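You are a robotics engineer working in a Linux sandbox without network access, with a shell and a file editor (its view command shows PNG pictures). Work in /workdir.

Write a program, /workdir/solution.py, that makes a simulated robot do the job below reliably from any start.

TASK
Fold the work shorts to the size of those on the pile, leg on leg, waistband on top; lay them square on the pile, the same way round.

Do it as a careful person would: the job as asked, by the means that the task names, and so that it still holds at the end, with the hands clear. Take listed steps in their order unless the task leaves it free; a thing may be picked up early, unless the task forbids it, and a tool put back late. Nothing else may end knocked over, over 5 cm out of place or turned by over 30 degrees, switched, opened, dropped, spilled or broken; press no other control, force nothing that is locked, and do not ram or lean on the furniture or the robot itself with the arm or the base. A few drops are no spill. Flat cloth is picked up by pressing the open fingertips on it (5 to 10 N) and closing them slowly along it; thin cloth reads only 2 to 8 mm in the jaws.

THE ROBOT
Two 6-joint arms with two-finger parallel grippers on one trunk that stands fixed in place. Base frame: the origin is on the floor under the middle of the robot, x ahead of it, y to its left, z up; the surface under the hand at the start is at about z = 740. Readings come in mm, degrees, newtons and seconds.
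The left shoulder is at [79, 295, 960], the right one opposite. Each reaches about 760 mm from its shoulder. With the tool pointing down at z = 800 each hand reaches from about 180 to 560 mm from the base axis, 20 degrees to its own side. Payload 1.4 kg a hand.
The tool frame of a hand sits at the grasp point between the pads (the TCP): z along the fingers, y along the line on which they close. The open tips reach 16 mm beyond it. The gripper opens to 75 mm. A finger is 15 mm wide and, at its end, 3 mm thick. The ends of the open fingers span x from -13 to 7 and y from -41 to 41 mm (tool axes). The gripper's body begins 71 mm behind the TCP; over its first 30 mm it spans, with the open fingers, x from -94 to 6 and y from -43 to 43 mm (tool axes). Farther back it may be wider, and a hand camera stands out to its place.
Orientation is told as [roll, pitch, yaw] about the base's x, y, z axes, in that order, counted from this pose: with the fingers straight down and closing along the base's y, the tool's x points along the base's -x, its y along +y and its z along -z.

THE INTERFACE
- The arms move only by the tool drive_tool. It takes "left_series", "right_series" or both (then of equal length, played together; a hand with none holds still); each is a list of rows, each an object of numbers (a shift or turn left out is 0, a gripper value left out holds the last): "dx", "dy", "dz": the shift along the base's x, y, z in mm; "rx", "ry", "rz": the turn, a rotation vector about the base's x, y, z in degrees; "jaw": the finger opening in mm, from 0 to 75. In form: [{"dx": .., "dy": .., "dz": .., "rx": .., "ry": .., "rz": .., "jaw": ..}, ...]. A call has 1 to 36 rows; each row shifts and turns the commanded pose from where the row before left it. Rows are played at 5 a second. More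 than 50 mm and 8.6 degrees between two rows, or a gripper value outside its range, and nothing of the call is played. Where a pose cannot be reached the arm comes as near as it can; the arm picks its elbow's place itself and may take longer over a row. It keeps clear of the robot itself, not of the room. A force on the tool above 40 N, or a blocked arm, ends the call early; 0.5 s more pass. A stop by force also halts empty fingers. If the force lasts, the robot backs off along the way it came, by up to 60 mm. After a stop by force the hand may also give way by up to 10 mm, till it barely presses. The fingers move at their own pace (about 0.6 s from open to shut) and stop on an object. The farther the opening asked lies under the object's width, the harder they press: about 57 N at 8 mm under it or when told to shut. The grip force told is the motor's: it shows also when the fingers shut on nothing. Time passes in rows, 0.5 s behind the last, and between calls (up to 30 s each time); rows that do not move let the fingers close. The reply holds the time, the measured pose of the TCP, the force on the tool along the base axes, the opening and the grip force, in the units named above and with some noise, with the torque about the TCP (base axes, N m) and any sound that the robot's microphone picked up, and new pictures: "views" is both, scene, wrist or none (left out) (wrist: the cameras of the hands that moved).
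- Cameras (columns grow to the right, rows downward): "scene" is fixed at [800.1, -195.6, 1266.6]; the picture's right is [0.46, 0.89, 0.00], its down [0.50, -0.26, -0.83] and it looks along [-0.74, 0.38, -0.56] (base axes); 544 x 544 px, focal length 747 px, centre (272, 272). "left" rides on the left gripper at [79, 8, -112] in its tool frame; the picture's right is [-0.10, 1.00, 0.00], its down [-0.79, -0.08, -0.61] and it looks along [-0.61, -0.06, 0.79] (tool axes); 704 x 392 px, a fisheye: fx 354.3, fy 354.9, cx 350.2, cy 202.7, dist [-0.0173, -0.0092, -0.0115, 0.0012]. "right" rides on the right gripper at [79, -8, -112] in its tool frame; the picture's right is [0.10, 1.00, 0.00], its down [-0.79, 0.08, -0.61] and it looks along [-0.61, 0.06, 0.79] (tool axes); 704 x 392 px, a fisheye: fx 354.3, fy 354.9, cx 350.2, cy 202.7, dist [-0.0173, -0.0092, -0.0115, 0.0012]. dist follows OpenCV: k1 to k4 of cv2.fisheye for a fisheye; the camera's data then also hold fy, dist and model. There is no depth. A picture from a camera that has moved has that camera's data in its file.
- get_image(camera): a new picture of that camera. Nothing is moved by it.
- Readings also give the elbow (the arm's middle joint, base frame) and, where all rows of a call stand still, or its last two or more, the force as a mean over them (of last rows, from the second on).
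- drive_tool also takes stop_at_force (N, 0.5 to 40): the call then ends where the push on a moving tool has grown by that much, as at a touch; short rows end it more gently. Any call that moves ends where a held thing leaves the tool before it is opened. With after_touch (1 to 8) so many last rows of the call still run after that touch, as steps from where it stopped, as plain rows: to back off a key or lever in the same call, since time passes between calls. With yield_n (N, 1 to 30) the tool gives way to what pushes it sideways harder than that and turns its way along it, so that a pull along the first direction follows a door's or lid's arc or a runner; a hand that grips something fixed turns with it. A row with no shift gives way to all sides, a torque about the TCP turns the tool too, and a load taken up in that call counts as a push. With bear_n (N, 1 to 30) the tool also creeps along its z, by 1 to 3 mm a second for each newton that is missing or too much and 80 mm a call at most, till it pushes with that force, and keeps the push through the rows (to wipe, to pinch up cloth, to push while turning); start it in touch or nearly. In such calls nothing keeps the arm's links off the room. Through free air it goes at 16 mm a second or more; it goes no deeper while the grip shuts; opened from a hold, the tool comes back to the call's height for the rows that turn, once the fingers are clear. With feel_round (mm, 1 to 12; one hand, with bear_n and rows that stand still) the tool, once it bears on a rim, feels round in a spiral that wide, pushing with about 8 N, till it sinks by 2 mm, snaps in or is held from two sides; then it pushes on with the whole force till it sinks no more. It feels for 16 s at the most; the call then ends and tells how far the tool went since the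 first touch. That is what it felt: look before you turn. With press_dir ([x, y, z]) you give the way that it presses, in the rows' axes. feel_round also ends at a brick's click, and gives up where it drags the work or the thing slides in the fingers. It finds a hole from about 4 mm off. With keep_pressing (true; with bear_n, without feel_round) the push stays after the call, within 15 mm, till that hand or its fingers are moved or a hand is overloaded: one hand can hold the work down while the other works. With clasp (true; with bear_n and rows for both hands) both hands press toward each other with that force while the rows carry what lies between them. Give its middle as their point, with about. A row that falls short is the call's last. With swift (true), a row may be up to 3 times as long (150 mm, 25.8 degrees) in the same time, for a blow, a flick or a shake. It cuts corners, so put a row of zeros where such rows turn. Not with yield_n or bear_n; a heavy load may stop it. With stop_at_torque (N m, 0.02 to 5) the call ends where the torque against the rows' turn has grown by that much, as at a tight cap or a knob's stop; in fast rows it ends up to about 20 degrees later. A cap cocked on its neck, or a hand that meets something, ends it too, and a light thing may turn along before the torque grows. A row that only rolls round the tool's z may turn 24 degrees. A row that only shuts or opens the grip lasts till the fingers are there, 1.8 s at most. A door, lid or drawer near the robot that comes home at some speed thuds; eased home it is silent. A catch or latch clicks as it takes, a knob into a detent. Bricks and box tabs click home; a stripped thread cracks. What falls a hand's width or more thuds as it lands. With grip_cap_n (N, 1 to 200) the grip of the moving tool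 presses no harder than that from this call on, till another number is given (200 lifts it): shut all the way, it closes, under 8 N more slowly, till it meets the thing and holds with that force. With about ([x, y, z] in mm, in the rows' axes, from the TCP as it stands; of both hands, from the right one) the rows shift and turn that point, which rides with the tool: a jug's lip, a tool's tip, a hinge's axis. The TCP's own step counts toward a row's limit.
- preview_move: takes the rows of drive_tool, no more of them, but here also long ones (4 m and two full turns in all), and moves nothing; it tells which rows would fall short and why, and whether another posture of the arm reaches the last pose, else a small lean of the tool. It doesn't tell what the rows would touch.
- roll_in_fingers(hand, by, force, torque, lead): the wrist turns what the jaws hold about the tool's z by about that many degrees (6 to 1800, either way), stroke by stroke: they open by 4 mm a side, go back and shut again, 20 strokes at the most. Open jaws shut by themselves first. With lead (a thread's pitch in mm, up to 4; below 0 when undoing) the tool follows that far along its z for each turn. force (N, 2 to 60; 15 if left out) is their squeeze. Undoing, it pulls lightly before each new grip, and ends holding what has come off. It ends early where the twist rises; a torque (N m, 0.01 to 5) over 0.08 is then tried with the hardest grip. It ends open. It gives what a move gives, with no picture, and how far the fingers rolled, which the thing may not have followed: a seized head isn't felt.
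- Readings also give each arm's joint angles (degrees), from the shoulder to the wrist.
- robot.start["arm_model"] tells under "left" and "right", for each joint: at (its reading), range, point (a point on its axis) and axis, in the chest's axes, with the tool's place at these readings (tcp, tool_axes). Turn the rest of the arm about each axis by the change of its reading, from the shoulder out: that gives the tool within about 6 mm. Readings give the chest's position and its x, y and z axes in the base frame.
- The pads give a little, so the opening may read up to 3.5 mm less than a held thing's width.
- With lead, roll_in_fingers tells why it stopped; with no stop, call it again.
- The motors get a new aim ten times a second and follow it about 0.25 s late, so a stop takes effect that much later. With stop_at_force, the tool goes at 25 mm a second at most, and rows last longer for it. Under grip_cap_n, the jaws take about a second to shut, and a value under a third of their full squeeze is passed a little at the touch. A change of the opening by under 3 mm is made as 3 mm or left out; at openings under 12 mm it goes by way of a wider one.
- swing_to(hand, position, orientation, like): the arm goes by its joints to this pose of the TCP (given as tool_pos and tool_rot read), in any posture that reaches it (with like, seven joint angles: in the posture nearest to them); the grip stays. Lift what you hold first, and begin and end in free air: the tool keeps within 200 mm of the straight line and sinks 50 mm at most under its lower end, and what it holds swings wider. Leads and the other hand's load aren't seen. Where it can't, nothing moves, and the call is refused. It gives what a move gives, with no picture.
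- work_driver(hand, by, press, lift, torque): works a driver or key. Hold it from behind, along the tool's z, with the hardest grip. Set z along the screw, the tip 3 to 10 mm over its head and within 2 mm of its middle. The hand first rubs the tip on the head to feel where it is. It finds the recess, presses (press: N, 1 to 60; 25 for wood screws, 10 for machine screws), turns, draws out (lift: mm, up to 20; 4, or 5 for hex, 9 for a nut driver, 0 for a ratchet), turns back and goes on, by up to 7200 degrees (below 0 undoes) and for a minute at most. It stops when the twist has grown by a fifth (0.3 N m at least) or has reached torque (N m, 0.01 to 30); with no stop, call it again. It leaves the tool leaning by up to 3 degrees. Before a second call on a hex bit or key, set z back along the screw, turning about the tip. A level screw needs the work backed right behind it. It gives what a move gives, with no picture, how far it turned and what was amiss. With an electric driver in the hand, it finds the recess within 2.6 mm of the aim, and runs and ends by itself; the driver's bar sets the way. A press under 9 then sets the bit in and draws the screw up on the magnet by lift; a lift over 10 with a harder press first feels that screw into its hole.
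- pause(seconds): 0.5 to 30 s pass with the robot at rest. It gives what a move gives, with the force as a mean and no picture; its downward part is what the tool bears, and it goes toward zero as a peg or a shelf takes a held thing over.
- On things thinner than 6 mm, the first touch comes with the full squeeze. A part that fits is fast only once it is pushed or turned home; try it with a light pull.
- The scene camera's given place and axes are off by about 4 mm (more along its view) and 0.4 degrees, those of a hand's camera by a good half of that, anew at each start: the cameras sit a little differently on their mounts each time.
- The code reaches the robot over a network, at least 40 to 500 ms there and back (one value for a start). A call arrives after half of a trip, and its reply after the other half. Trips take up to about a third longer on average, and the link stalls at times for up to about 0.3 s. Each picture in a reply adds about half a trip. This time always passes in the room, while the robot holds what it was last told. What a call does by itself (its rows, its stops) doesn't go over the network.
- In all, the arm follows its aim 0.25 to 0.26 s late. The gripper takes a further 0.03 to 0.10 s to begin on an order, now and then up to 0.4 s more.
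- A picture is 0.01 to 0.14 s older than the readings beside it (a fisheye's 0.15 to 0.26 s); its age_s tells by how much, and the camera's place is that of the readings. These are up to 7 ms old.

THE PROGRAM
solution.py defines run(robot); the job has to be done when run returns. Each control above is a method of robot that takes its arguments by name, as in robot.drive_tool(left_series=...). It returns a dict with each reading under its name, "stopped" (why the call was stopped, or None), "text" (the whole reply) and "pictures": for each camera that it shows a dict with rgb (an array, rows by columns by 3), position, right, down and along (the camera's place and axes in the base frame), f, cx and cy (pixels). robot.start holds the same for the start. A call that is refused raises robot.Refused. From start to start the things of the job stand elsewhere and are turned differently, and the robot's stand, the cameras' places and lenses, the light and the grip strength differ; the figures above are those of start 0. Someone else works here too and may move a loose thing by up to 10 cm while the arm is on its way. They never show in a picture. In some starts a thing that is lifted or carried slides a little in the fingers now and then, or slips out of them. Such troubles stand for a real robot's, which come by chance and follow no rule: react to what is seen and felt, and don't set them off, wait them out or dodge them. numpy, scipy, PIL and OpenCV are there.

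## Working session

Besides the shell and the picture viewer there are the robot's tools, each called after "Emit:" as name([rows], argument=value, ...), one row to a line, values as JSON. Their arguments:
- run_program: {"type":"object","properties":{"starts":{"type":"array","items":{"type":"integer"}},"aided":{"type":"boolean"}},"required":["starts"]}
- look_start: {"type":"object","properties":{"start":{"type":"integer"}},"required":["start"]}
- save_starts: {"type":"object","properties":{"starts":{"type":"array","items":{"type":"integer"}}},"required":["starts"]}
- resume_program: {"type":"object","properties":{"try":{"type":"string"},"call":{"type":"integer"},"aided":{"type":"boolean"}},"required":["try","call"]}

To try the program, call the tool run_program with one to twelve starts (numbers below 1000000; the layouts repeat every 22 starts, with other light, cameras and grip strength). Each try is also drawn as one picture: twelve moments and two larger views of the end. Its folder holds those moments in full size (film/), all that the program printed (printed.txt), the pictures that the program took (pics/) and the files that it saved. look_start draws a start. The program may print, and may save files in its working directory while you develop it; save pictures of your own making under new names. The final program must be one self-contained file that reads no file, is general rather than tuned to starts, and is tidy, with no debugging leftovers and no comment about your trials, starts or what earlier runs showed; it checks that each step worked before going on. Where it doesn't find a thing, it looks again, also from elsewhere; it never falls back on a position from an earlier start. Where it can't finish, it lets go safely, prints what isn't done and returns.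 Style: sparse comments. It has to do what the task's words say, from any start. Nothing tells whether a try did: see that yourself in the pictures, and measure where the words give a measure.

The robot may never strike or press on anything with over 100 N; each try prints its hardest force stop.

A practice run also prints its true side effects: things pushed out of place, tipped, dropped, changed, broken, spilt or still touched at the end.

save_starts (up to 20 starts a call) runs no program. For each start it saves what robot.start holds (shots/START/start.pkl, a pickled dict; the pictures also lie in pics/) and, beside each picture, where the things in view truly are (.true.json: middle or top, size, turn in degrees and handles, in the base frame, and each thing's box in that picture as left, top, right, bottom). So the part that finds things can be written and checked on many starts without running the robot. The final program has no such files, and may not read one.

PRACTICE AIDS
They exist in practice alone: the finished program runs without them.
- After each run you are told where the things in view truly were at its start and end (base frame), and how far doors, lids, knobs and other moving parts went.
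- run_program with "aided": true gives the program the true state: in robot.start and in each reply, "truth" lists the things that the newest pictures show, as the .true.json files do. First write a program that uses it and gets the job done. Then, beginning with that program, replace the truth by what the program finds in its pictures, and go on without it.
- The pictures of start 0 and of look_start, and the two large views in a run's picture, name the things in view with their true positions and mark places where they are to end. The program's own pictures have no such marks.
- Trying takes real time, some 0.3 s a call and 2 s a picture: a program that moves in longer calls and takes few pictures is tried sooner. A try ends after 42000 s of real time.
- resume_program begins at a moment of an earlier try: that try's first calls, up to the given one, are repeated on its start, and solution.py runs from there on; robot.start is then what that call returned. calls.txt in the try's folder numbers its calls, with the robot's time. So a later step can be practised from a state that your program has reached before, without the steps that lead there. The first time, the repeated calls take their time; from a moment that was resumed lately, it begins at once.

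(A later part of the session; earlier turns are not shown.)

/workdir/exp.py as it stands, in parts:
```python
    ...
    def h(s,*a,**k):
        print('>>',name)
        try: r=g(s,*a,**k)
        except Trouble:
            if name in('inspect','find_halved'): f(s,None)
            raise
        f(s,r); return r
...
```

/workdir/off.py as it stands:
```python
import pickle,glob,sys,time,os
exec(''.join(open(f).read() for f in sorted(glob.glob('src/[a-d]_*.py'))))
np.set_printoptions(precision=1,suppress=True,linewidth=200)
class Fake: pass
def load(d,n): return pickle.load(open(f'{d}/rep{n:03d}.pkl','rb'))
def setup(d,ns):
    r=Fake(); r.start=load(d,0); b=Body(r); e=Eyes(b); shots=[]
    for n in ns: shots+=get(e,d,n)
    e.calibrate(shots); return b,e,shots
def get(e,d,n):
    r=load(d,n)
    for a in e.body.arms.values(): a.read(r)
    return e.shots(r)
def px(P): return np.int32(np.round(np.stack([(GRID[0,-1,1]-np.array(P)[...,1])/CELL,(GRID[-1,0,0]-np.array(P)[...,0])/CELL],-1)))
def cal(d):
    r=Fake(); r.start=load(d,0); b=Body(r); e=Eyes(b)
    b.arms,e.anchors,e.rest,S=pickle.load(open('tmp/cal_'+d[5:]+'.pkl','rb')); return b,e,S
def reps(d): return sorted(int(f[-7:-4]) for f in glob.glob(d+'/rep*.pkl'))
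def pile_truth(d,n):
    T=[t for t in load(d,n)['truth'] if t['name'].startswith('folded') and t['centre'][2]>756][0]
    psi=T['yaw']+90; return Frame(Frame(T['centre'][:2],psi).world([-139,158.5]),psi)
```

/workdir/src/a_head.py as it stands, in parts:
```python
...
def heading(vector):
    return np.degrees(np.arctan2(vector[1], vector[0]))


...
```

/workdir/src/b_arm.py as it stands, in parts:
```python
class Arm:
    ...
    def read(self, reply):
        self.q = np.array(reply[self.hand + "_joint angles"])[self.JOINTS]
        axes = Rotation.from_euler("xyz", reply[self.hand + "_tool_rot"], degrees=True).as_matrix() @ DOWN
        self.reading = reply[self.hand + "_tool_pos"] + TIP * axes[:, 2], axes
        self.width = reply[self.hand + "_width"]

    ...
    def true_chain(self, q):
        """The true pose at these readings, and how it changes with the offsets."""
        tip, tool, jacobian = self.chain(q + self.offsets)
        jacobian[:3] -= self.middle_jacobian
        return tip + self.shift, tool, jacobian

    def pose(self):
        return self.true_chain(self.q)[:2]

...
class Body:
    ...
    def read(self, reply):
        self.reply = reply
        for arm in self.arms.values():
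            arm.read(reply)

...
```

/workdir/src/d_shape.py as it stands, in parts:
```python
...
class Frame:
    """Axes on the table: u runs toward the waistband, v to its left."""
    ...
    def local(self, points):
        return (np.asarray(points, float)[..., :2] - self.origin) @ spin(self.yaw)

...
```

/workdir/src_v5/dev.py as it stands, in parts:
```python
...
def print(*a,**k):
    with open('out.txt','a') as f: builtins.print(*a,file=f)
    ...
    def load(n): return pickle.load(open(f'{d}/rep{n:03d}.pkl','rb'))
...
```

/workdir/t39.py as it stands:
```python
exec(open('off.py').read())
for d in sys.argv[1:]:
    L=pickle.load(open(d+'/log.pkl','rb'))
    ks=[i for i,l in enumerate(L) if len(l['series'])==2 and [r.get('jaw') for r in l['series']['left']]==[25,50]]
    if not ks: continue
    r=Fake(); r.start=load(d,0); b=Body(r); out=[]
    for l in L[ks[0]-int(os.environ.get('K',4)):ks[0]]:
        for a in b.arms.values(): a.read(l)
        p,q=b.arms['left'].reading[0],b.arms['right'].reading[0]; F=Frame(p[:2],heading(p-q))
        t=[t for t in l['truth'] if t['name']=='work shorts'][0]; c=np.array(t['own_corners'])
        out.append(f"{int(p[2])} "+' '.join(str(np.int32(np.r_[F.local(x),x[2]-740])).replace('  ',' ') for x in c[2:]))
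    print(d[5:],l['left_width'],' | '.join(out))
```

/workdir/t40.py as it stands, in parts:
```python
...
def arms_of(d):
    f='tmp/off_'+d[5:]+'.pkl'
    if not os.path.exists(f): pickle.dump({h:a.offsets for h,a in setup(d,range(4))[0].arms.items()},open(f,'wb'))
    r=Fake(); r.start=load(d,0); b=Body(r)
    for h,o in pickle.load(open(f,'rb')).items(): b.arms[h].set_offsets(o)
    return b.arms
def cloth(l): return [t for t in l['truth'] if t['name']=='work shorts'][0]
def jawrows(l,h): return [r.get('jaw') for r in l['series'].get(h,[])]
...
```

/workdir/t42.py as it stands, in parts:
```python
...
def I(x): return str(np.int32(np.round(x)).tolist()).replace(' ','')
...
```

```bash
cd /workdir && cat > t48.py <<'E'
import pickle,glob,os,numpy as np
from collections import Counter
def jaw(l,h): return [r.get('jaw') for r in l['series'].get(h,[])]
C=Counter()
for d in sorted(glob.glob('runs/*')):
    if not os.path.exists(d+'/log.pkl'): continue
    try: L=pickle.load(open(d+'/log.pkl','rb'))
    except Exception: continue
    if not L or 'series' not in L[0]: continue
    for i,l in enumerate(L[:-1]):
        hs=[h for h in l['series'] if jaw(l,h) and 0 in jaw(l,h)]
        if not hs: continue
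        rows=l['series'][hs[0]]
        key=(tuple(None if j is None else int(j) for j in jaw(l,hs[0])),len(rows[0])>1,str(l.get('o')))
        C[key,bool(l['stopped'])]+=1
        if len(hs)==2:
            rel=[x for x in open(d+'/out.txt') if x.startswith('REL')] if os.path.exists(d+'/out.txt') else []
            print(d[5:],i,'*' if l['stopped'] else ' ',' '.join(f"{h[0]}{l[h+'_width']}>{L[i+1][h+'_width']}>{L[min(i+2,len(L)-1)][h+'_width']}" for h in hs),rel[-1][:75] if rel else '')
for k,v in sorted(C.items(),key=str): print(k,v)
E
python3 t48.py
```

```text
009_start0 7   r0.0>0.0>0.0 l0.0>0.0>0.0 
009_start2 7   r0.0>0.0>0.0 l0.0>0.0>0.0 
009_start5 8   r2.2>2.0>2.0 l4.0>4.0>4.0 
009_start7 8   r0.0>0.0>0.0 l3.5>3.5>3.5 
009_start8 7   r1.8>1.5>0.0 l5.2>5.0>5.0 
009_start9 7   r0.0>0.0>0.0 l0.0>0.0>0.0 
011_start14 8   r2.0>2.0>2.0 l6.1>5.0>4.8 
011_start15 16   r4.4>4.0>4.0 l7.2>6.4>6.0 
011_start5 16   r4.4>4.4>4.4 l7.0>6.8>6.6 
012_start14 16   r4.3>4.1>4.1 l7.3>6.3>6.2 REL [[101.0, 230.0], [237.0, -48.0], [296.0, -98.0], [391.0, 174.0], [354.0
012_start15 16   r2.0>2.0>2.0 l7.2>6.4>6.4 REL [[34.0, 527.0], [96.0, 275.0], [441.0, 587.0], [454.0, 617.0], [342.0, 
012_start2 16   r0.0>0.0>0.0 l7.2>6.8>4.8 REL [[284.0, 102.0], [252.0, -26.0], [316.0, -79.0], [307.0, -49.0], [287.0
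012_start3 16   r4.2>4.2>4.0 l7.4>6.4>6.2 REL [[260.0, -105.0], [241.0, -37.0], [292.0, -90.0], [294.0, -73.0], [328.
012_start5 16   r6.6>3.3>3.3 l7.7>7.5>6.8 REL [[142.0, 246.0], [246.0, -37.0], [297.0, -121.0], [437.0, 121.0], [357.
012_start8 16   r4.8>4.5>4.5 l7.0>6.5>6.2 REL [[235.0, -83.0], [206.0, -84.0], [287.0, -98.0], [269.0, -94.0], [313.0
013_start14 16   r4.4>4.3>4.3 l6.6>6.3>4.7 REL [[220, -262], [185, -288], [298, -150], [289, -150], [273, 29]] want [1
013_start14 31   l5.1>5.0>5.0 r8.8>8.6>8.0 REL [[220, -262], [185, -288], [298, -150], [289, -150], [273, 29]] want [1
013_start15 16   r5.2>3.6>3.6 l6.8>6.0>4.8 REL [[208, -242], [155, -254], [291, -205], [279, -188], [293, -13]] want [
013_start15 31   l7.2>6.8>6.8 r7.6>7.6>7.2 REL [[208, -242], [155, -254], [291, -205], [279, -188], [293, -13]] want [
013_start2 16   r3.5>3.5>3.5 l7.2>6.8>6.0 REL [[195, -302], [175, -310], [291, -197], [261, -130], [296, -23]] want [
013_start2 31   l8.0>7.2>7.0 r8.5>7.8>7.8 REL [[195, -302], [175, -310], [291, -197], [261, -130], [296, -23]] want [
013_start3 16   r4.2>4.2>4.2 l6.8>6.2>4.8 REL [[227, -261], [206, -271], [294, -165], [290, -137], [277, 29]] want [1
013_start3 31   l8.0>6.6>6.6 r7.6>6.8>6.4 REL [[227, -261], [206, -271], [294, -165], [290, -137], [277, 29]] want [1
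013_start5 16   r4.6>4.4>4.4 l7.0>6.6>4.8 REL [[232, -270], [169, -252], [300, -188], [301, -151], [310, 2]] want [19
013_start5 31   l6.4>5.5>5.5 r8.1>6.6>4.6 REL [[232, -270], [169, -252], [300, -188], [301, -151], [310, 2]] want [19
013_start8 16   r3.5>3.5>3.5 l7.0>6.5>6.5 REL [[191, -310], [171, -319], [296, -179], [288, -175], [284, 6]] want [19
013_start8 31   l7.5>7.0>6.8 r8.0>7.8>7.8 REL [[191, -310], [171, -319], [296, -179], [288, -175], [284, 6]] want [19
019_start0 15   r4.9>4.9>4.5 l7.6>7.4>7.4 REL [[35, 83], [137, -306], [269, -379], [473, -54], [377, -217]] 809.0 C [
019_start0 31   l0.0>0.0>0.0 r7.9>7.7>7.7 REL [[35, 83], [137, -306], [269, -379], [473, -54], [377, -217]] 809.0 C [
019_start102 16   r4.8>3.6>3.6 l6.3>5.7>5.7 REL [[8, 235], [13, 227], [425, 498], [404, 511], [347, 677]] 768.0 C [[-81
019_start102 31   l0.0>0.0>0.0 r0.0>0.0>0.0 REL [[8, 235], [13, 227], [425, 498], [404, 511], [347, 677]] 768.0 C [[-81
019_start11 27   r5.5>3.6>3.6 l7.2>7.0>6.7 REL [[208, -302], [205, -302], [278, -196], [278, -170], [270, -8]] 811.0 C
019_start11 43   l7.2>7.2>7.2 r8.9>8.6>8.4 REL [[208, -302], [205, -302], [278, -196], [278, -170], [270, -8]] 811.0 C
019_start14 15   r7.2>7.1>6.7 l6.8>6.4>4.8 REL [[187, -293], [168, -304], [264, -199], [262, -171], [264, -7]] 804.0 C
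019_start14 31   l8.9>8.6>8.3 r8.9>8.8>8.5 REL [[187, -293], [168, -304], [264, -199], [262, -171], [264, -7]] 804.0 C
019_start2 16   r5.5>3.5>3.5 l6.8>6.5>4.8 REL [[218, -275], [170, -296], [280, -186], [265, -199], [276, -17]] 802.0 
019_start2 32   l9.0>6.5>6.5 r9.8>9.2>9.0 REL [[218, -275], [170, -296], [280, -186], [265, -199], [276, -17]] 802.0 
019_start25 16   r4.4>4.4>4.4 l7.2>6.8>6.0 REL [[194, -313], [132, -261], [272, -277], [269, -256], [335, -100]] 812.0
019_start25 32   l0.0>0.0>0.0 r8.8>8.8>8.8 REL [[194, -313], [132, -261], [272, -277], [269, -256], [335, -100]] 812.0
019_start3 16   r4.8>3.6>3.6 l7.6>7.2>6.0 REL [[174, -289], [146, -306], [259, -209], [266, -178], [287, -25]] 798.0 
019_start3 32   l7.6>6.8>6.8 r8.6>8.4>8.4 REL [[174, -289], [146, -306], [259, -209], [266, -178], [287, -25]] 798.0 
019_start36 16   r5.4>3.2>3.2 l7.2>6.8>5.8 REL [[201, -306], [189, -276], [265, -192], [276, -192], [279, -8]] 810.0 C
019_start36 32   l7.6>7.2>7.2 r7.2>6.8>6.8 REL [[201, -306], [189, -276], [265, -192], [276, -192], [279, -8]] 810.0 C
019_start58 16   r4.4>4.2>4.4 l7.3>6.1>6.0 REL [[28, 229], [43, 223], [410, 483], [392, 493], [346, 659]] 779.0 C [[-8
019_start58 32 * l34.7>34.7>34.7 r33.2>33.0>33.0 REL [[28, 229], [43, 223], [410, 483], [392, 493], [346, 659]] 779.0 C [[-8
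019_start6 16   r4.8>4.5>4.5 l6.2>5.0>4.8 
019_start6 31   l0.0>0.0>0.0 r0.0>0.0>0.0 
019_start80 16   r4.3>4.3>4.3 l7.6>7.3>6.5 REL [[213, -280], [198, -293], [287, -179], [298, -157], [286, 7]] 801.0 C 
019_start80 32   l8.9>8.1>8.1 r10.3>10.0>9.5 REL [[213, -280], [198, -293], [287, -179], [298, -157], [286, 7]] 801.0 C 
019_start9 27   r6.8>3.4>3.0 l7.6>7.2>7.2 REL [[219, -285], [212, -278], [292, -178], [293, -157], [277, 14]] 808.0 C
019_start9 43   l8.4>7.6>7.2 r8.7>8.7>8.4 REL [[219, -285], [212, -278], [292, -178], [293, -157], [277, 14]] 808.0 C
020_start110 47   l8.4>8.1>7.8 r8.4>8.4>8.4 REL [[197, -311], [170, -326], [278, -163], [263, -161], [255, 20]] 806.0 C
020_start111 61 * l13.2>12.6>12.6 r15.3>14.0>14.0 REL [[202, -292], [179, -305], [248, -174], [248, -165], [242, 18]] 799.0 C
020_start111 83   l9.0>8.7>8.5 r9.0>9.0>8.8 REL [[202, -292], [179, -305], [248, -174], [248, -165], [242, 18]] 799.0 C
020_start113 48   l7.5>7.3>7.0 r7.0>7.0>6.8 REL [[218, -297], [199, -306], [282, -180], [280, -166], [272, 10]] 804.0 C
020_start115 47 * l13.7>13.2>13.2 r14.5>14.1>14.1 REL [[209, -304], [185, -321], [246, -175], [246, -169], [237, 8]] 810.0 C 
020_start115 68   l8.2>7.9>7.9 r10.7>9.9>9.4 REL [[209, -304], [185, -321], [246, -175], [246, -169], [237, 8]] 810.0 C 
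020_start116 48   l8.0>7.7>7.0 r7.7>7.4>7.4 REL [[212, -298], [183, -306], [275, -192], [273, -170], [269, -1]] 805.0 C
020_start117 48   l7.0>6.8>6.7 r7.0>6.8>6.8 REL [[211, -297], [184, -322], [278, -193], [276, -170], [283, -6]] 806.0 C
020_start119 62   l6.7>6.6>6.5 r7.3>7.3>7.2 REL [[222, -316], [205, -306], [280, -159], [286, -164], [260, 14]] 807.0 C
020_start124 47   l8.4>7.8>7.6 r8.7>8.4>8.1 
020_start127 62   l7.8>6.8>6.5 r7.3>7.3>7.0 REL [[198, -304], [175, -316], [270, -154], [268, -148], [253, 32]] 805.0 C
020_start129 48   l9.0>8.3>8.2 r10.2>9.9>9.8 REL [[173, -322], [153, -323], [263, -202], [260, -188], [271, -17]] 798.0 
020_start130 48   l6.3>5.9>5.9 r6.7>6.7>6.7 REL [[219, -309], [199, -323], [280, -188], [279, -173], [266, 4]] 816.0 C 
021_start132 48   l8.2>8.2>7.8 r7.5>7.5>6.8 REL [[212, -299], [177, -315], [281, -188], [266, -180], [275, 1]] 804.0 C 
021_start133 62   l7.8>6.8>6.5 r8.1>7.8>7.8 REL [[197, -304], [189, -310], [268, -192], [267, -181], [273, 1]] 804.0 C 
021_start135 48   l6.7>6.4>6.2 r9.0>8.7>8.5 REL [[218, -295], [202, -298], [277, -170], [273, -172], [267, 10]] 806.0 C
021_start137 47 * l18.0>8.4>7.2 r17.6>6.0>6.0 REL [[195, -316], [187, -309], [278, -180], [282, -179], [280, 4]] 803.0 C 
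021_start137 48   l8.4>7.2>6.8 r6.0>6.0>6.0 REL [[195, -316], [187, -309], [278, -180], [282, -179], [280, 4]] 803.0 C 
021_start141 62   l7.6>7.3>7.0 r8.7>8.4>8.1 REL [[231, -280], [193, -306], [274, -158], [268, -164], [249, 21]] 798.0 C
021_start142 48 * l17.4>7.5>7.5 r17.7>8.1>8.1 REL [[218, -280], [165, -311], [270, -179], [253, -171], [270, 11]] 805.0 C
021_start142 49   l7.5>7.5>7.2 r8.1>8.1>7.5 REL [[218, -280], [165, -311], [270, -179], [253, -171], [270, 11]] 805.0 C
021_start144 64   l6.0>5.7>5.7 r9.0>8.3>8.3 REL [[196, -324], [166, -334], [274, -191], [270, -189], [263, -9]] 801.0 C
021_start146 47   l8.6>7.8>7.8 r6.0>6.0>6.0 REL [[196, -315], [183, -304], [266, -189], [269, -192], [274, -12]] 806.0 
021_start147 48   l8.6>7.0>7.0 r9.4>9.0>8.6 REL [[196, -313], [170, -325], [264, -194], [256, -196], [260, -16]] 804.0 
021_start148 48   l7.6>7.5>7.4 r7.0>6.9>6.7 REL [[197, -305], [172, -326], [273, -195], [270, -173], [270, -10]] 808.0 
021_start149 62   l7.3>7.0>7.0 r10.5>10.3>9.2 REL [[177, -316], [144, -331], [272, -183], [272, -176], [277, 3]] 801.0 C 
021_start150 61   l7.4>7.0>6.8 r9.0>8.8>8.8 REL [[208, -303], [167, -327], [266, -180], [256, -183], [257, 0]] 806.0 C 
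022_start155 62 * l38.1>0.0>0.0 r38.8>8.5>8.2 
022_start155 63   l0.0>0.0>0.0 r8.5>8.2>8.2 
022_start155 84   l8.2>3.7>3.7 r4.1>3.7>4.1 
022_start156 48   l9.5>9.2>9.0 r9.0>8.0>8.0 REL [[214, -294], [179, -306], [271, -166], [261, -176], [256, 8]] 804.0 C 
022_start157 48   l8.8>8.5>8.2 r6.8>6.5>6.5 REL [[198, -303], [176, -304], [272, -177], [265, -169], [263, 6]] 809.0 C 
022_start158 48 * l17.6>8.9>8.6 r19.7>8.4>8.4 REL [[208, -299], [181, -302], [283, -152], [280, -154], [264, 22]] 811.0 C
022_start158 49   l8.9>8.6>8.6 r8.4>8.4>7.8 REL [[208, -299], [181, -302], [283, -152], [280, -154], [264, 22]] 811.0 C
022_start161 47   l6.2>6.0>5.5 r8.0>7.8>7.5 REL [[191, -301], [160, -319], [271, -189], [254, -184], [269, -8]] 811.0 C
022_start163 62   l9.0>7.9>7.9 r7.9>7.9>7.6 REL [[229, -290], [214, -275], [266, -139], [264, -139], [223, 35]] 801.0 C
022_start164 48   l9.4>8.7>8.3 r4.2>4.2>4.1 REL [[196, -293], [183, -284], [274, -140], [284, -128], [257, 39]] 814.0 C
022_start165 50   l2.3>2.3>2.3 r6.6>6.6>6.6 REL [[171, -286], [154, -293], [263, -155], [281, -154], [279, 12]] 817.0 C
022_start165 72   l6.2>5.9>5.9 r7.0>6.6>6.6 REL [[171, -286], [154, -293], [263, -155], [281, -154], [279, 12]] 817.0 C
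022_start173 48   l6.3>6.1>6.1 r9.2>9.0>8.1 REL [[161, -310], [153, -309], [266, -182], [268, -155], [272, 12]] 800.0 C
022_start174 48   l11.2>10.6>10.2 r7.3>6.9>6.6 REL [[200, -298], [185, -294], [272, -151], [267, -142], [243, 31]] 814.0 C
022_start175 48   l7.2>6.0>6.0 r8.5>8.1>7.8 REL [[203, -286], [184, -289], [281, -158], [281, -140], [279, 25]] 807.0 C
028_start177 77 * l17.8>17.8>11.5 r17.3>17.3>12.0 REL [[215, -320], [188, -308], [280, -193], [283, -182], [277, 0]] 801.0 C 
028_start177 79 * l11.5>11.5>7.2 r12.0>12.0>8.9 REL [[215, -320], [188, -308], [280, -193], [283, -182], [277, 0]] 801.0 C 
028_start177 81   l7.2>7.2>7.0 r8.9>8.4>8.2 REL [[215, -320], [188, -308], [280, -193], [283, -182], [277, 0]] 801.0 C 
028_start179 48   l5.8>5.8>5.6 r8.9>8.6>8.6 REL [[199, -304], [177, -302], [273, -182], [273, -182], [269, -4]] 804.0 C
028_start182 48   l8.0>7.8>7.7 r6.4>6.2>6.0 REL [[208, -317], [182, -317], [281, -187], [282, -183], [280, -4]] 799.0 C
028_start185 62   l8.8>8.0>8.0 r8.5>8.2>8.0 REL [[189, -331], [174, -311], [275, -204], [282, -199], [286, -14]] 810.0 
028_start186 48 * l19.6>18.6>3.6 r17.6>17.6>8.0 REL [[150, -305], [144, -305], [257, -184], [259, -182], [253, -1]] 814.0 C
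028_start186 50   l3.6>3.2>3.2 r8.0>6.8>6.8 REL [[150, -305], [144, -305], [257, -184], [259, -182], [253, -1]] 814.0 C
028_start186 72   l8.4>4.0>4.0 r8.6>7.4>7.4 REL [[150, -305], [144, -305], [257, -184], [259, -182], [253, -1]] 814.0 C
028_start186 94   l9.0>8.4>8.2 r7.2>7.2>7.0 REL [[150, -305], [144, -305], [257, -184], [259, -182], [253, -1]] 814.0 C
028_start187 65   l0.0>0.0>0.0 r6.1>6.1>6.1 REL [[200, -311], [163, -309], [271, -223], [268, -222], [289, -47]] 823.0 
028_start187 87   l7.1>6.7>6.5 r6.3>6.3>6.3 REL [[200, -311], [163, -309], [271, -223], [268, -222], [289, -47]] 823.0 
028_start188 48   l7.5>7.4>7.3 r7.5>7.5>7.2 REL [[164, -323], [157, -322], [278, -178], [277, -178], [278, -3]] 803.0 C
028_start191 47   l6.1>6.1>6.1 r4.1>4.1>4.1 REL [[304, 29], [191, -316], [269, -222], [338, 22], [294, -29]] 805.0 C [[
028_start194 77 * l16.7>17.1>3.6 r18.3>18.3>7.3 REL [[177, -317], [169, -305], [264, -182], [266, -185], [275, -15]] 811.0 
028_start194 79   l3.6>3.6>3.6 r7.3>7.1>7.1 REL [[177, -317], [169, -305], [264, -182], [266, -185], [275, -15]] 811.0 
028_start194 101   l7.0>6.9>6.6 r8.5>8.1>8.1 REL [[177, -317], [169, -305], [264, -182], [266, -185], [275, -15]] 811.0 
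028_start195 48   l8.3>8.0>7.7 r8.6>8.3>8.0 REL [[204, -319], [176, -316], [277, -204], [269, -200], [280, -20]] 807.0 
028_start196 48   l6.6>5.9>5.6 r8.9>8.6>7.3 REL [[206, -314], [177, -325], [273, -197], [259, -195], [267, -17]] 813.0 
028_start197 48   l7.0>6.6>6.6 r7.7>7.5>7.1 REL [[202, -313], [174, -325], [279, -199], [266, -198], [285, -18]] 804.0 
(((0,), False, '{}'), False) 5
(((12, 8, 4, 0, 0), False, '{}'), False) 3
(((12, 8, 4, 0, 0), False, '{}'), True) 1
(((13, 8, 4, 0, 0), False, '{}'), False) 1
(((29, 14, 0, 0), False, "{'views': 'wrist'}"), False) 1
(((29, 14, 0, 0), False, '{}'), False) 2
(((33, 22, 11, 0, 0), False, '{}'), False) 10
(((33, 22, 11, 0, 0), False, '{}'), True) 1
(((34, 24, 14, 0, 0), False, '{}'), False) 3
(((34, 29, 24, 19, 14, 0, 0), False, "{'views': 'wrist'}"), False) 1
(((37, 14, 0, 0), False, "{'views': 'wrist'}"), False) 1
(((38, 32, 26, 20, 14, 0, 0), False, "{'views': 'wrist'}"), False) 1
(((42, 35, 28, 21, 14, 0, 0), False, "{'views': 'wrist'}"), False) 4
(((44, 14, 0, 0), False, "{'views': 'wrist'}"), False) 4
(((46, 38, 30, 22, 14, 0, 0), False, "{'views': 'wrist'}"), False) 1
(((46, 38, 30, 22, 14, 0, 0), False, "{'views': 'wrist'}"), True) 1
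(((50, 41, 32, 23, 14, 0, 0), False, "{'views': 'wrist'}"), False) 2
(((52, 33, 14, 0, 0), False, '{}'), False) 23
(((54, 34, 14, 0, 0), False, "{'views': 'wrist'}"), False) 6
(((54, 34, 14, 0, 0), False, '{}'), False) 56
(((54, 34, 14, 0, 0), False, '{}'), True) 3
(((54, 36, 18, 0, 0), False, '{}'), False) 38
(((54, 36, 18, 0, 0), False, '{}'), True) 1
(((56, 37, 18, 0, 0), False, '{}'), False) 104
(((56, 37, 18, 0, 0), False, '{}'), True) 8
(((57, 43, 28, 14, 0, 0), False, "{'views': 'wrist'}"), False) 6
(((59, 44, 29, 14, 0, 0), False, "{'views': 'wrist'}"), False) 6
(((62, 50, 38, 26, 14, 0, 0), False, "{'views': 'wrist'}"), False) 20
(((8, 5, 2, 0, 0), False, '{}'), False) 1
```

```bash
cd /workdir && python3 t39.py runs/021_* runs/022_* runs/028_* | sed 's/\[ /[/g; s/  */ /g'
```

```text
021_start132 8.2 964 [-5 -12 69] [-14 19 60] | 894 [-18 -34 1] [-27 -9 1] | 855 [-2 -108 18] [-12 -95 5] | 751 [22 -158 24] [10 -155 7]
021_start133 7.8 973 [-6 -11 72] [-9 30 64] | 922 [-11 -11 18] [-15 43 16] | 859 [-9 -111 2] [-28 -32 4] | 755 [12 -156 3] [-17 -94 1]
021_start135 7.4 974 [13 -8 71] [0 22 55] | 930 [12 -20 29] [0 3 11] | 861 [ 9 -101 17] [-1 -95 4] | 760 [32 -158 20] [19 -159 5]
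021_start137 4.8 982 [14 -26 69] [11 34 63] | 929 [11 -35 16] [3 6 7] | 868 [12 -95 19] [13 -86 2] | 766 [32 -152 20] [30 -144 3]
021_start141 5.0 982 [7 -4 72] [-5 29 49] | 925 [-1 -23 16] [-17 -21 1] | 865 [5 -95 13] [-10 -104 6] | 765 [22 -157 17] [ 9 -168 7]
021_start142 8.7 987 [1 -15 77] [-8 25 70] | 924 [-6 -23 13] [-16 8 7] | 861 [ 1 -109 19] [-10 -98 4] | 764 [20 -164 23] [ 8 -161 5]
021_start144 5.0 939 [31 -32 37] [21 4 22] | 863 [32 -101 19] [26 -94 3] | 764 [52 -154 21] [44 -153 5] | 758 [50 -154 21] [42 -152 5]
021_start146 6.0 971 [3 -44 78] [3 10 59] | 899 [-10 -70 12] [-15 -39 1] | 857 [3 -99 18] [2 -98 2] | 754 [24 -158 19] [22 -160 2]
021_start147 5.2 984 [13 -16 78] [2 19 59] | 911 [-3 -27 6] [-16 -16 1] | 863 [10 -96 17] [-4 -96 5] | 765 [27 -151 19] [14 -157 7]
021_start148 4.7 978 [-10 -13 60] [-17 18 56] | 929 [-9 -12 11] [-19 22 9] | 860 [-9 -113 13] [-22 -94 2] | 764 [14 -170 17] [ 0 -159 3]
021_start149 7.6 964 [-8 -10 67] [-17 22 58] | 910 [-10 -22 10] [-18 5 2] | 856 [-3 -108 17] [-11 -98 3] | 748 [23 -160 21] [13 -156 5]
021_start150 6.7 996 [5 -13 81] [-15 28 51] | 947 [4 -7 36] [-14 31 8] | 870 [5 -98 16] [-18 -98 7] | 775 [19 -152 22] [ 0 -171 9]
022_start155 4.8 965 [5 -31 62] [49 8 63] | 927 [2 -39 24] [42 -11 22] | 853 [ 4 -116 9] [43 -96 5] | 754 [25 -165 12] [59 -140 6]
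022_start156 5.0 946 [-9 -23 65] [-30 11 44] | 901 [-15 -30 16] [-40 -4 1] | 845 [-2 -102 9] [-25 -104 5] | 741 [23 -151 10] [ 0 -157 4]
022_start157 8.5 976 [-6 -12 69] [-12 21 56] | 933 [-15 -14 25] [-22 17 13] | 861 [-5 -101 15] [-20 -96 4] | 758 [17 -160 18] [ 2 -161 4]
022_start158 6.8 963 [-10 -16 71] [-19 19 56] | 926 [-12 -16 29] [-23 21 18] | 855 [-7 -96 17] [-20 -91 1] | 749 [21 -157 17] [ 7 -157 2]
022_start161 4.8 996 [19 -1 76] [3 34 65] | 949 [13 0 31] [-2 36 21] | 870 [14 -95 13] [-4 -88 1] | 769 [35 -159 11] [16 -157 2]
022_start163 8.3 986 [-3 -15 68] [-3 28 53] | 948 [-9 -11 31] [-8 33 18] | 866 [-3 -106 17] [-14 -97 3] | 765 [16 -162 27] [11 -167 6]
022_start164 8.7 966 [-3 -24 58] [-4 24 43] | 921 [-11 -37 13] [-17 5 1] | 863 [ 0 -103 17] [-8 -101 1] | 759 [18 -163 18] [ 7 -164 2]
022_start165 5.1 979 [6 -38 81] [7 1 59] | 945 [5 -39 49] [5 -3 27] | 865 [ 5 -111 26] [5 -95 10] | 763 [14 -143 43] [16 -158 11]
022_start166 8.6 981 [10 -28 72] [60 8 65] | 934 [2 -35 28] [46 -25 18] | 860 [ 9 -104 16] [53 -98 3] | 761 [28 -160 18] [71 -154 3]
022_start173 4.9 974 [0 -19 62] [4 18 64] | 932 [-5 -11 18] [-1 25 23] | 859 [-6 -106 16] [-3 -85 1] | 758 [13 -167 16] [11 -149 1]
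022_start174 6.6 987 [15 -7 75] [7 26 58] | 951 [16 -1 40] [6 30 24] | 871 [9 -99 16] [-1 -95 3] | 769 [29 -160 19] [18 -161 5]
022_start175 4.8 985 [10 -25 69] [5 32 58] | 946 [11 -16 31] [4 36 24] | 866 [ 8 -106 14] [-11 -94 1] | 764 [26 -161 18] [ 5 -158 2]
028_start177 5.3 964 [11 -31 72] [6 5 54] | 922 [5 -21 27] [0 13 13] | 853 [ 2 -107 18] [-1 -101 3] | 753 [28 -158 20] [21 -157 5]
028_start179 5.0 973 [8 -23 70] [-6 15 52] | 931 [2 -23 24] [-11 18 11] | 859 [3 -98 13] [-10 -95 1] | 758 [30 -154 14] [16 -156 2]
028_start182 6.8 965 [4 -5 75] [-8 25 61] | 916 [-4 -15 22] [-18 22 10] | 851 [2 -91 15] [-8 -89 3] | 756 [26 -156 17] [14 -157 4]
028_start185 8.5 985 [7 -28 72] [13 8 55] | 946 [4 -29 37] [10 1 21] | 868 [ 4 -109 15] [ 9 -101 4] | 765 [21 -162 23] [24 -166 7]
028_start186 8.4 974 [0 -21 66] [-7 21 51] | 927 [-10 -19 18] [-20 17 6] | 858 [-2 -107 16] [-16 -102 2] | 757 [16 -164 16] [ 0 -167 2]
028_start187 6.1 977 [34 -31 69] [24 26 51] | 944 [32 -30 39] [19 25 21] | 866 [26 -98 15] [14 -95 1] | 763 [40 -156 15] [25 -159 3]
028_start188 8.2 982 [11 -6 72] [0 31 58] | 934 [3 -3 26] [-7 32 13] | 866 [13 -95 18] [0 -86 2] | 766 [34 -160 19] [21 -164 4]
028_start191 4.9 982 [8 -8 72] [-13 33 56] | 924 [-9 -18 15] [-32 29 1] | 865 [ 6 -105 1] [-31 -35 2] | 763 [18 -158 4] [-28 -106 1]
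028_start194 4.8 990 [26 -26 71] [25 39 60] | 953 [22 -21 38] [22 44 29] | 865 [20 -113 2] [1 -31 2] | 772 [37 -164 13] [ 8 -102 1]
028_start195 7.0 978 [0 -28 73] [-6 10 57] | 928 [-12 -21 21] [-17 11 8] | 859 [-5 -99 14] [-16 -96 2] | 757 [15 -159 17] [ 3 -160 3]
028_start196 8.2 978 [10 -18 60] [0 21 45] | 956 [12 -1 36] [0 39 27] | 871 [11 -92 15] [-8 -88 2] | 767 [28 -162 18] [10 -166 3]
028_start197 5.3 983 [9 -25 72] [-5 11 54] | 938 [2 -6 25] [-12 29 13] | 866 [4 -94 14] [-13 -91 2] | 763 [23 -158 14] [ 5 -157 2]
```

```bash
cd /workdir && ls runs/028_start191 runs/028_start191/film runs/028_start191/pics; cat sheet.py; python3 t40.py runs/028_*
```

```text
runs/028_start191:
calls.txt
end.png
film
film.png
half.png
log.pkl
open.png
out.txt
pics
printed.txt
rep000.pkl
rep001.pkl
rep002.pkl
rep003.pkl
rep005.pkl
rep014.pkl
rep015.pkl
rep017.pkl
rep038.pkl
rep039.pkl
rep040.pkl
rep041.pkl
rep043.pkl
rep050.pkl
rep064.pkl
rep065.pkl
solution.py

runs/028_start191/film:
00_0s.png
01_17s.png
02_32s.png
03_44s.png
04_60s.png
05_78s.png
06_99s.png
07_117s.png
08_140s.png
09_160s.png
10_189s.png
11_210s.png

runs/028_start191/pics:
000_left.json
000_left.png
000_right.json
000_right.png
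000_scene.json
000_scene.png
001_left.json
001_left.png
001_right.json
001_right.png
003_left.json
003_left.png
003_right.json
003_right.png
003_scene.json
003_scene.png
004_left.json
004_left.png
004_right.json
004_right.png
008_right.json
008_right.png
008_scene.json
008_scene.png
019_left.json
019_left.png
019_right.json
019_right.png
019_scene.json
019_scene.png
020_left.json
020_left.png
020_right.json
020_right.png
020_scene.json
020_scene.png
023_right.json
023_right.png
023_scene.json
023_scene.png
051_left.json
051_left.png
051_right.json
051_right.png
051_scene.json
051_scene.png
052_left.json
052_left.png
052_right.json
052_right.png
052_scene.json
052_scene.png
053_right.json
053_right.png
053_scene.json
053_scene.png
054_right.json
054_right.png
054_scene.json
054_scene.png
056_left.json
056_left.png
056_right.json
056_right.png
056_scene.json
056_scene.png
064_left.json
064_left.png
064_right.json
064_right.png
082_right.json
082_right.png
082_scene.json
082_scene.png
083_right.json
083_right.png
083_scene.json
083_scene.png
import sys,glob,cv2,numpy as np,os
ds=sys.argv[1].split(','); pats=sys.argv[2:] or ['0[1-9]*','00[1-9]*']
Hh=int(os.environ.get('H',200)); W=int(os.environ.get('W',1850))
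rows=[]
for d in ds:
    n,s=d.split(':'); d=sorted(glob.glob(f'runs/{int(n):03d}_*start{s}' if n else f'runs/*start{s}'))[-1]
    fs=sorted(set(f for p in pats for f in glob.glob(f'{d}/pics/{p}.png')))
    rows.append([])
    for f in fs:
        im=cv2.imread(f); im=cv2.resize(im,(im.shape[1]*Hh//im.shape[0],Hh),interpolation=cv2.INTER_AREA)
        if 'scene' not in f: im=im[::-1,::-1].copy()
        cv2.putText(im,s+' '+os.path.basename(f)[:-4],(5,15),0,.5,(0,255,255),1)
        if sum(i.shape[1] for i in rows[-1])+im.shape[1]>W: rows.append([])
        rows[-1].append(im)
rows=[np.hstack(r) for r in rows if r]; w=max(r.shape[1] for r in rows)
cv2.imwrite(os.environ.get('O','tmp/a.png'),np.vstack([np.pad(r,((0,0),(0,w-r.shape[1]),(0,0))) for r in rows]))
028_start177 before [ -3.8 491. ] roll 0.1 after [ -5.8 450. ] 7.2 -> hem [-5.   9.4] | waist 4.0 [-6.9  1.5]
028_start179 before [ -1.4 564. ] roll -0.0 after [ -3.7 486. ] 3.6 -> hem [15.2  0.7] | waist 9.0 [-15.   -2.9]
028_start182 before [  0.4 566. ] roll -0.3 after [ -0.7 489. ] 3.6 -> hem [-15.9  14.6] | waist 1.0 [-11.5  -2.1]
028_start185 before [ -1.6 574. ] roll 0.1 after [ 15.7 491. ] 3.5 -> hem [-29.3  -3.9] | waist 4.0 [ 2.5 -2. ]
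028_start186 before [ -4.4 568. ] roll 0.2 after [ -5.5 472. ] 3.6 -> hem [ 22.3 -11.6] | waist 7.0 [-15.9  -2.5]
028_start187 before [ -1.2 510. ] roll 0.6 after [  1.3 501. ] 3.4 -> hem [-12.9   2.7] | waist 5.0 [-13.5  -4.5]
028_start188 before [  4. 549.] roll -0.4 after [  0.6 471. ] 3.6 -> hem [  9.7 -11.1] | waist 2.0 [-12.8  -2.7]
028_start191 before [ -2.3 561. ] roll 0.2 after [ -9.6 471. ] 4.1 -> hem [23.6 20. ] | waist 10.0 [-53.5  48. ]
028_start194 before [ -0.6 489. ] roll 0.6 after [  3.6 445. ] 6.2 -> hem [-4.9  4. ] | waist 2.0 [-35.3  59.3]
028_start195 before [ -1.5 567. ] roll -0.1 after [  1.3 479. ] 8.6 -> hem [-12.4   6.8] | waist 7.0 [-11.5  -2.1]
028_start196 before [ -1.9 566. ] roll 0.0 after [ -2.6 487. ] 3.6 -> hem [-4.8  7.2] | waist 6.0 [-17.6  -4.1]
028_start197 before [ -2.5 575. ] roll 0.3 after [ -5.3 488. ] 3.6 -> hem [-3.1  8.7] | waist 8.0 [-18.4  -0.5]
```

```bash
cd /workdir && cat > t49.py <<'E'
exec(open('t42.py').read().split("if __name__=='__main__':\n for")[0])
for d in sys.argv[1:]:
    L=pickle.load(open(d+'/log.pkl','rb')); A=arms_of(d)
    ks=[i for i,l in enumerate(L) if jawrows(l,'left')==[25,50]]
    if not ks: continue
    out=[]
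    for l in L[ks[0]-int(os.environ.get('K',4)):ks[0]-1]:
        for a in A.values(): a.read(l)
        p,q=A['left'].pose()[0],A['right'].pose()[0]; F=Frame(p[:2],heading(p-q)); G=Frame(q[:2],F.yaw)
        g=A['left'].true_chain(l['st']['left'][0])[0]; h=A['right'].true_chain(l['st']['right'][0])[0]
        c=np.array(cloth(l)['own_corners'])
        out.append(f"W goal {g[2]-740:.0f}{p[2]-g[2]:+.0f} low{I(np.r_[F.local(c[3]),c[3,2]-740])} L{g[2]-c[3,2]:.0f}; H {h[2]-740:.0f}{q[2]-h[2]:+.0f} {I(np.r_[G.local(c[0]),c[0,2]-740])} L{h[2]-c[0,2]:.0f}")
    print(d[14:],' | '.join(out))
E
time python3 t49.py runs/028_* runs/022_* runs/021_start133
```

```text
177 W goal 220+11 low[11,5,54] L166; H 290-4 [-84,-17,53] L237 | W goal 182+4 low[2,14,13] L169; H 249+0 [-78,-31,15] L234 | W goal 128-12 low[1,-100,3] L125; H 165+3 [-112,-87,1] L164
179 W goal 220+14 low[-5,13,52] L168; H 291-4 [-30,-56,31] L260 | W goal 182+9 low[-10,16,11] L171; H 250-1 [-39,-62,1] L249 | W goal 128-10 low[-10,-95,1] L127; H 166+4 [-31,-172,8] L158
182 W goal 221+14 low[-1,29,61] L160; H 291-3 [-26,18,30] L261 | W goal 183+1 low[-14,25,10] L173; H 250+1 [-50,-55,31] L219 | W goal 129-11 low[-5,-87,3] L126; H 166+2 [-115,-113,2] L164
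185 W goal 221+12 low[8,7,55] L166; H 293-5 [-61,39,22] L271 | W goal 183+13 low[5,-1,21] L162; H 252-1 [-75,29,1] L251 | W goal 129-8 low[5,-105,4] L125; H 168+1 [-112,-122,7] L161
186 W goal 221+13 low[-10,20,51] L170; H 295-4 [-41,-23,30] L265 | W goal 183+4 low[-23,16,6] L177; H 254+0 [-47,-39,1] L253 | W goal 129-13 low[-16,-103,2] L127; H 170+2 [-81,-144,2] L168
187 W goal 221+7 low[19,25,51] L170; H 290-4 [-94,-30,41] L249 | W goal 183+13 low[15,22,21] L162; H 249-1 [-111,-23,14] L235 | W goal 129-9 low[12,-98,1] L128; H 165+0 [-125,-102,2] L163
188 W goal 221+12 low[-4,32,58] L163; H 292-3 [-20,-23,30] L262 | W goal 183+4 low[-10,32,13] L170; H 251-1 [-37,-46,1] L250 | W goal 129-7 low[-10,-89,2] L127; H 167-3 [-95,-121,2] L165
191 W goal 221+14 low[-18,33,56] L165; H 292-4 [-8,-4,31] L261 | W goal 183-5 low[-35,28,1] L182; H 251+0 [-27,-8,1] L250 | W goal 129-9 low[-32,-37,2] L127; H 167+3 [-67,-128,1] L166
194 W goal 220+13 low[16,41,60] L160; H 290-2 [-74,34,55] L235 | W goal 182+17 low[15,43,29] L153; H 249+2 [-62,47,19] L230 | W goal 128-10 low[-1,-34,2] L126; H 165+3 [-100,-91,1] L164
195 W goal 221+17 low[-4,9,57] L164; H 291-3 [-40,26,28] L263 | W goal 183+4 low[-15,10,8] L175; H 250+2 [-72,-6,1] L249 | W goal 129-12 low[-11,-97,2] L127; H 166+5 [-112,-117,2] L164
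196 W goal 221+3 low[-12,18,45] L176; H 293-2 [-30,-9,27] L266 | W goal 183+20 low[-9,35,27] L156; H 252+1 [-59,-26,1] L251 | W goal 129-9 low[-17,-93,2] L127; H 168+2 [-107,-116,2] L166
197 W goal 220+14 low[-10,9,54] L166; H 292-5 [-46,-39,27] L265 | W goal 182+7 low[-16,27,13] L169; H 251-0 [-56,-63,1] L250 | W goal 128-10 low[-16,-94,2] L126; H 167+2 [-92,-130,1] L166
155 W goal 219+11 low[53,8,63] L156; H 290-1 [64,263,2] L288 | W goal 181+10 low[46,-11,22] L159; H 249+1 [37,196,3] L246 | W goal 127-12 low[47,-95,5] L122; H 165+3 [3,38,5] L160
156 W goal 221+11 low[-15,11,44] L177; H 293-3 [-38,-12,29] L264 | W goal 183+0 low[-27,-1,1] L182; H 252+1 [-49,-32,1] L251 | W goal 129-11 low[-14,-99,5] L124; H 168+3 [-85,-130,1] L167
157 W goal 222+15 low[-11,20,56] L166; H 296-4 [-42,-35,30] L266 | W goal 184+8 low[-21,16,13] L171; H 255+0 [-50,-48,1] L254 | W goal 130-10 low[-20,-96,4] L126; H 171+2 [-86,-131,1] L170
158 W goal 221+13 low[-15,17,56] L165; H 292-3 [-47,-14,27] L265 | W goal 183+11 low[-20,22,18] L165; H 251-1 [-64,-34,1] L250 | W goal 129-11 low[-19,-90,1] L128; H 167+3 [-108,-116,2] L165
161 W goal 222+18 low[-6,33,65] L157; H 293-3 [-56,1,30] L263 | W goal 184+11 low[-10,33,21] L163; H 252-1 [-72,1,1] L251 | W goal 130-10 low[-11,-92,1] L129; H 168+3 [-110,-105,2] L166
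163 W goal 221+13 low[-11,28,53] L168; H 293-1 [-59,25,21] L272 | W goal 183+15 low[-14,31,18] L165; H 252+2 [-87,15,1] L251 | W goal 129-11 low[-20,-100,3] L126; H 168+3 [-121,-121,2] L166
164 W goal 222+3 low[-10,24,43] L179; H 293-5 [-40,-58,17] L276 | W goal 184-4 low[-22,5,1] L183; H 252+1 [-48,-89,2] L250 | W goal 130-10 low[-10,-102,1] L129; H 168+3 [-64,-166,2] L166
165 W goal 220+11 low[0,1,59] L161; H 291-5 [-80,27,55] L236 | W goal 182+14 low[-1,-5,27] L155; H 250-2 [-77,6,14] L236 | W goal 128-10 low[1,-99,10] L118; H 166-1 [-104,-118,8] L158
166 W goal 222+12 low[55,7,65] L157; H 294-19 [101,292,3] L291 | W goal 184+5 low[41,-27,18] L166; H 253-16 [70,225,3] L250 | W goal 130-13 low[41,-105,3] L127; H 169-13 [23,66,2] L167
173 W goal 220+13 low[5,17,64] L156; H 292-4 [-37,2,27] L265 | W goal 182+9 low[-2,24,23] L159; H 251+0 [-52,-34,1] L250 | W goal 128-10 low[0,-86,1] L127; H 167+1 [-103,-119,2] L165
174 W goal 222+11 low[-3,24,58] L164; H 292-2 [-55,-12,32] L260 | W goal 184+14 low[-3,26,24] L160; H 251+0 [-68,-31,1] L250 | W goal 130-11 low[-10,-101,3] L127; H 167+2 [-106,-113,2] L165
175 W goal 219+15 low[-4,30,58] L161; H 291-3 [-51,10,27] L264 | W goal 181+16 low[-3,33,24] L157; H 250+0 [-70,5,1] L249 | W goal 127-8 low[-16,-99,1] L126; H 166+3 [-115,-112,2] L164
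133 W goal 226+12 low[-6,29,64] L162; H 295-1 [-48,-42,33] L262 | W goal 175+11 low[-14,43,16] L159; H 243+2 [-72,-57,1] L242 | W goal 131-9 low[-27,-32,4] L127; H 169+2 [-107,-128,2] L167
real	0m0.691s
user	0m0.676s
sys	0m0.079s
```

```bash
cd /workdir && cat > t50.py <<'E'
exec(open('t42.py').read().split("if __name__=='__main__':\n for")[0])
np.set_printoptions(precision=1,suppress=True,linewidth=220)
for d in sys.argv[1:]:
    L=pickle.load(open(d+'/log.pkl','rb')); A=arms_of(d)
    ks=[i for i,l in enumerate(L) if jawrows(l,'left')==[25,50]]
    print(d)
    for l in L[ks[0]-5:ks[0]]:
        for a in A.values(): a.read(l)
        a=A['left']; g,c,push=l['st']['left']
        p,q=A['left'].pose()[0],A['right'].pose()[0]
        print('  goal',g,'lead',c-g,'err',a.q-g,'tip',p-a.true_chain(g)[0],'span',round(np.linalg.norm(p-q)),l['left_contact_force'])
E
python3 t50.py runs/028_start{179,191,194,196,188}
```

```text
runs/028_start179
  goal [ 36.4  73.   43.5  18.5 118.9  22.4] lead [ 0.4 -1.3 -1.3 -0.6  1.   0.6] err [ 0.1  0.6  0.5 -0.7 -0.2  0.4] tip [-1.9 -1.2 -8.1] span 384 [0.3, -1.2, -3.4]
  goal [ 35.2  59.1  39.9  23.  115.   54. ] lead [ 0.4 -0.1 -1.  -2.3  0.8  0.8] err [ 0.3 -1.5  0.5 -0.1 -0.8 -0.4] tip [-4.3 -4.7 14.1] span 371 [-5.9, 3.5, -1.2]
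  goal [ 31.   58.5  39.7  36.1 113.5  41.7] lead [-0.4 -0.7 -1.1 -0.8  0.9 -0.5] err [ 0.2 -1.   0.8 -1.5 -1.3  0.9] tip [ 0.5 -8.   9.5] span 375 [-6.3, 3.1, -2.4]
  goal [ 22.2  46.7  68.8  28.7 119.   30.4] lead [-0.4 -1.2  0.5 -1.6 -0.1 -0.6] err [ 0.1  0.8  0.1  0.3 -0.8  0.6] tip [-3.3 -2.9 -9.5] span 381 [7.2, -3.6, -1.8]
  goal [ -1.2  42.8 112.  -23.9  85.5  26.3] lead [-0.3  0.6  0.8 -0.6 -0.6 -0.6] err [ 0.  -0.5  0.4  1.6  0.3 -0.2] tip [-6.4  0.7 -2.6] span 378 [0.6, 0.5, 2.6]
runs/028_start191
  goal [ 35.9  76.   36.   24.1 116.4  24.2] lead [ 0.4 -1.3 -1.3 -0.6  1.   0.6] err [ 0.2 -0.6 -1.7  0.6 -0.5  0. ] tip [ 3.5 -7.9 16.3] span 395 [-7.5, 5.0, -0.2]
  goal [ 35.2  58.8  38.2  26.  115.2  58.1] lead [ 0.4 -0.1 -1.3 -2.3  0.8  0.8] err [ 0.3 -1.2 -0.1  0.1 -0.7 -0.4] tip [-3.1 -4.9 13.9] span 375 [-7.2, 5.7, -2.1]
  goal [ 31.6  56.8  42.   35.2 116.   46.2] lead [-0.4 -1.3  0.4 -0.8 -0.3 -0.5] err [ 0.4  1.5 -1.2 -1.1 -0.3  0.9] tip [ 3.3 -9.2 -4.8] span 385 [8.2, -7.0, 0.7]
  goal [ 21.9  45.1  71.   26.2 118.2  31.1] lead [-0.4 -1.2  0.5 -1.6 -0.2 -0.6] err [ 0.3  1.2 -0.6  1.2  0.3  1.1] tip [-3.7 -1.5 -9.3] span 384 [6.6, -4.2, -1.0]
  goal [ -2.   43.1 111.9 -25.9  84.2  26.8] lead [-0.3  0.6  0.8 -0.6 -0.6 -0.6] err [ 0.4 -0.4 -0.3  2.5  1.1  0. ] tip [-4.7 -0.2 -2.2] span 382 [1.4, -1.2, 1.8]
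runs/028_start194
  goal [ 30.2  65.3  49.1  35.2 102.   28. ] lead [ 0.3 -1.3  0.3 -0.2  0.7  0.6] err [ 0.   0.5  1.3 -1.5 -0.2  0.4] tip [-2.  -0.1 -9.9] span 374 [6.5, -4.3, -1.9]
  goal [30.9 57.1 37.2 32.6 95.5 69.5] lead [ 0.4 -0.1 -1.3 -2.3  0.5  0.9] err [ 0.2 -1.9  1.1 -0.2 -0.9 -0.5] tip [-5.1 -2.8 13.5] span 361 [-6.3, 4.6, -1.2]
  goal [27.9 56.7 38.  43.2 99.8 55.9] lead [-0.4 -0.6 -0.8 -0.7 -0.6 -0.4] err [ 0.1 -1.5  0.4 -1.7 -1.4  0.4] tip [ 2.9 -7.7 17.5] span 367 [-1.1, -0.8, 0.6]
  goal [ 19.   51.6  53.3  47.3 106.2  37.1] lead [-0.4 -1.2  0.5 -1.4  0.8 -0.6] err [-0.   0.9  0.1 -0.1 -1.6  0.5] tip [-2.7 -4.6 -9.5] span 371 [8.7, -3.0, -0.6]
  goal [ -5.1  43.2 101.8  -4.4  73.3  25.7] lead [-0.3  0.6  0.8 -0.6 -0.6 -0.6] err [ 0.1 -0.5  0.1  1.9  0.7  0.3] tip [-6.4  0.3 -0.6] span 368 [-0.2, 0.1, 1.9]
runs/028_start196
  goal [ 37.1  71.4  46.   17.4 118.8  23.6] lead [ 0.4 -1.3  0.2 -0.6  1.   0.4] err [ 0.1  0.8  0.3 -1.7 -0.1  0. ] tip [ 0.9 -2.2 -7.3] span 386 [1.5, -1.8, -2.8]
  goal [ 36.2  57.5  38.8  26.7 114.7  57.6] lead [ 0.4 -0.1  0.4 -2.3  0.8  0.8] err [ 0.2 -0.4  0.1  0.3 -0.5  0.3] tip [-3.  -3.4  2.8] span 373 [-4.9, 4.4, -2.2]
  goal [ 33.8  58.8  36.4  39.5 119.1  39.9] lead [-0.4 -0.  -1.3 -0.7 -0.2 -0.5] err [ 0.2 -0.8 -1.2 -1.2 -1.   1.3] tip [  4.8 -10.3  19.7] span 376 [-7.8, 4.6, -2.5]
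  goal [ 23.1  41.7  76.8  20.7 118.   26.6] lead [-0.4 -1.2  0.4 -1.7 -0.2 -0.6] err [ 0.1  1.1 -0.5  1.5  0.6  0.8] tip [-4.3  2.  -9.3] span 380 [5.9, -4.7, -0.7]
  goal [ -0.6  41.7 114.8 -29.1  86.7  25.9] lead [-0.3  0.6  0.8 -0.6 -0.6  0.6] err [ 0.3 -0.3  0.1  1.7 -0.2  0.1] tip [-5.8 -3.2 -2.8] span 376 [1.0, 0.0, 1.6]
runs/028_start188
  goal [ 24.3  67.8  46.   34.  103.   23.5] lead [-0.3 -1.3 -0.  -0.3  0.8 -0.5] err [-0.1  1.4  0.2 -0.8 -0.1 -0. ] tip [ -2.3   1.4 -14.3] span 384 [0.1, 0.2, -2.0]
  goal [ 32.2  56.2  41.6  26.7 102.9  66.8] lead [ 0.4 -0.1 -1.3 -2.4  0.6  0.9] err [ 0.4 -1.8  1.8 -1.1 -0.8  0.2] tip [-5.1 -5.9 11.6] span 370 [-8.9, 7.1, -2.3]
  goal [ 29.2  56.   41.7  38.5 106.8  55.5] lead [-0.4 -1.3  0.4 -0.8 -0.5 -0.4] err [ 0.  -0.3  0.3 -1.3 -0.8  0.7] tip [ 2.4 -5.3  4.4] span 376 [1.2, -2.4, -1.2]
  goal [ 19.4  53.   52.   46.4 109.6  36.1] lead [-0.4 -1.2  0.5 -1.4  0.9 -0.6] err [ 0.2  2.  -2.4  1.1 -0.5  0.5] tip [ 1.5 -4.6 -7.3] span 374 [8.7, -4.1, 0.1]
  goal [ -4.2  44.9 100.4  -5.8  76.4  26.7] lead [-0.3  0.6  0.8 -0.6 -0.6 -0.6] err [ 0.  -0.5  0.1  2.   0.1  0.2] tip [-6.3 -0.8 -0. ] span 374 [-0.5, -0.9, 1.8]
```

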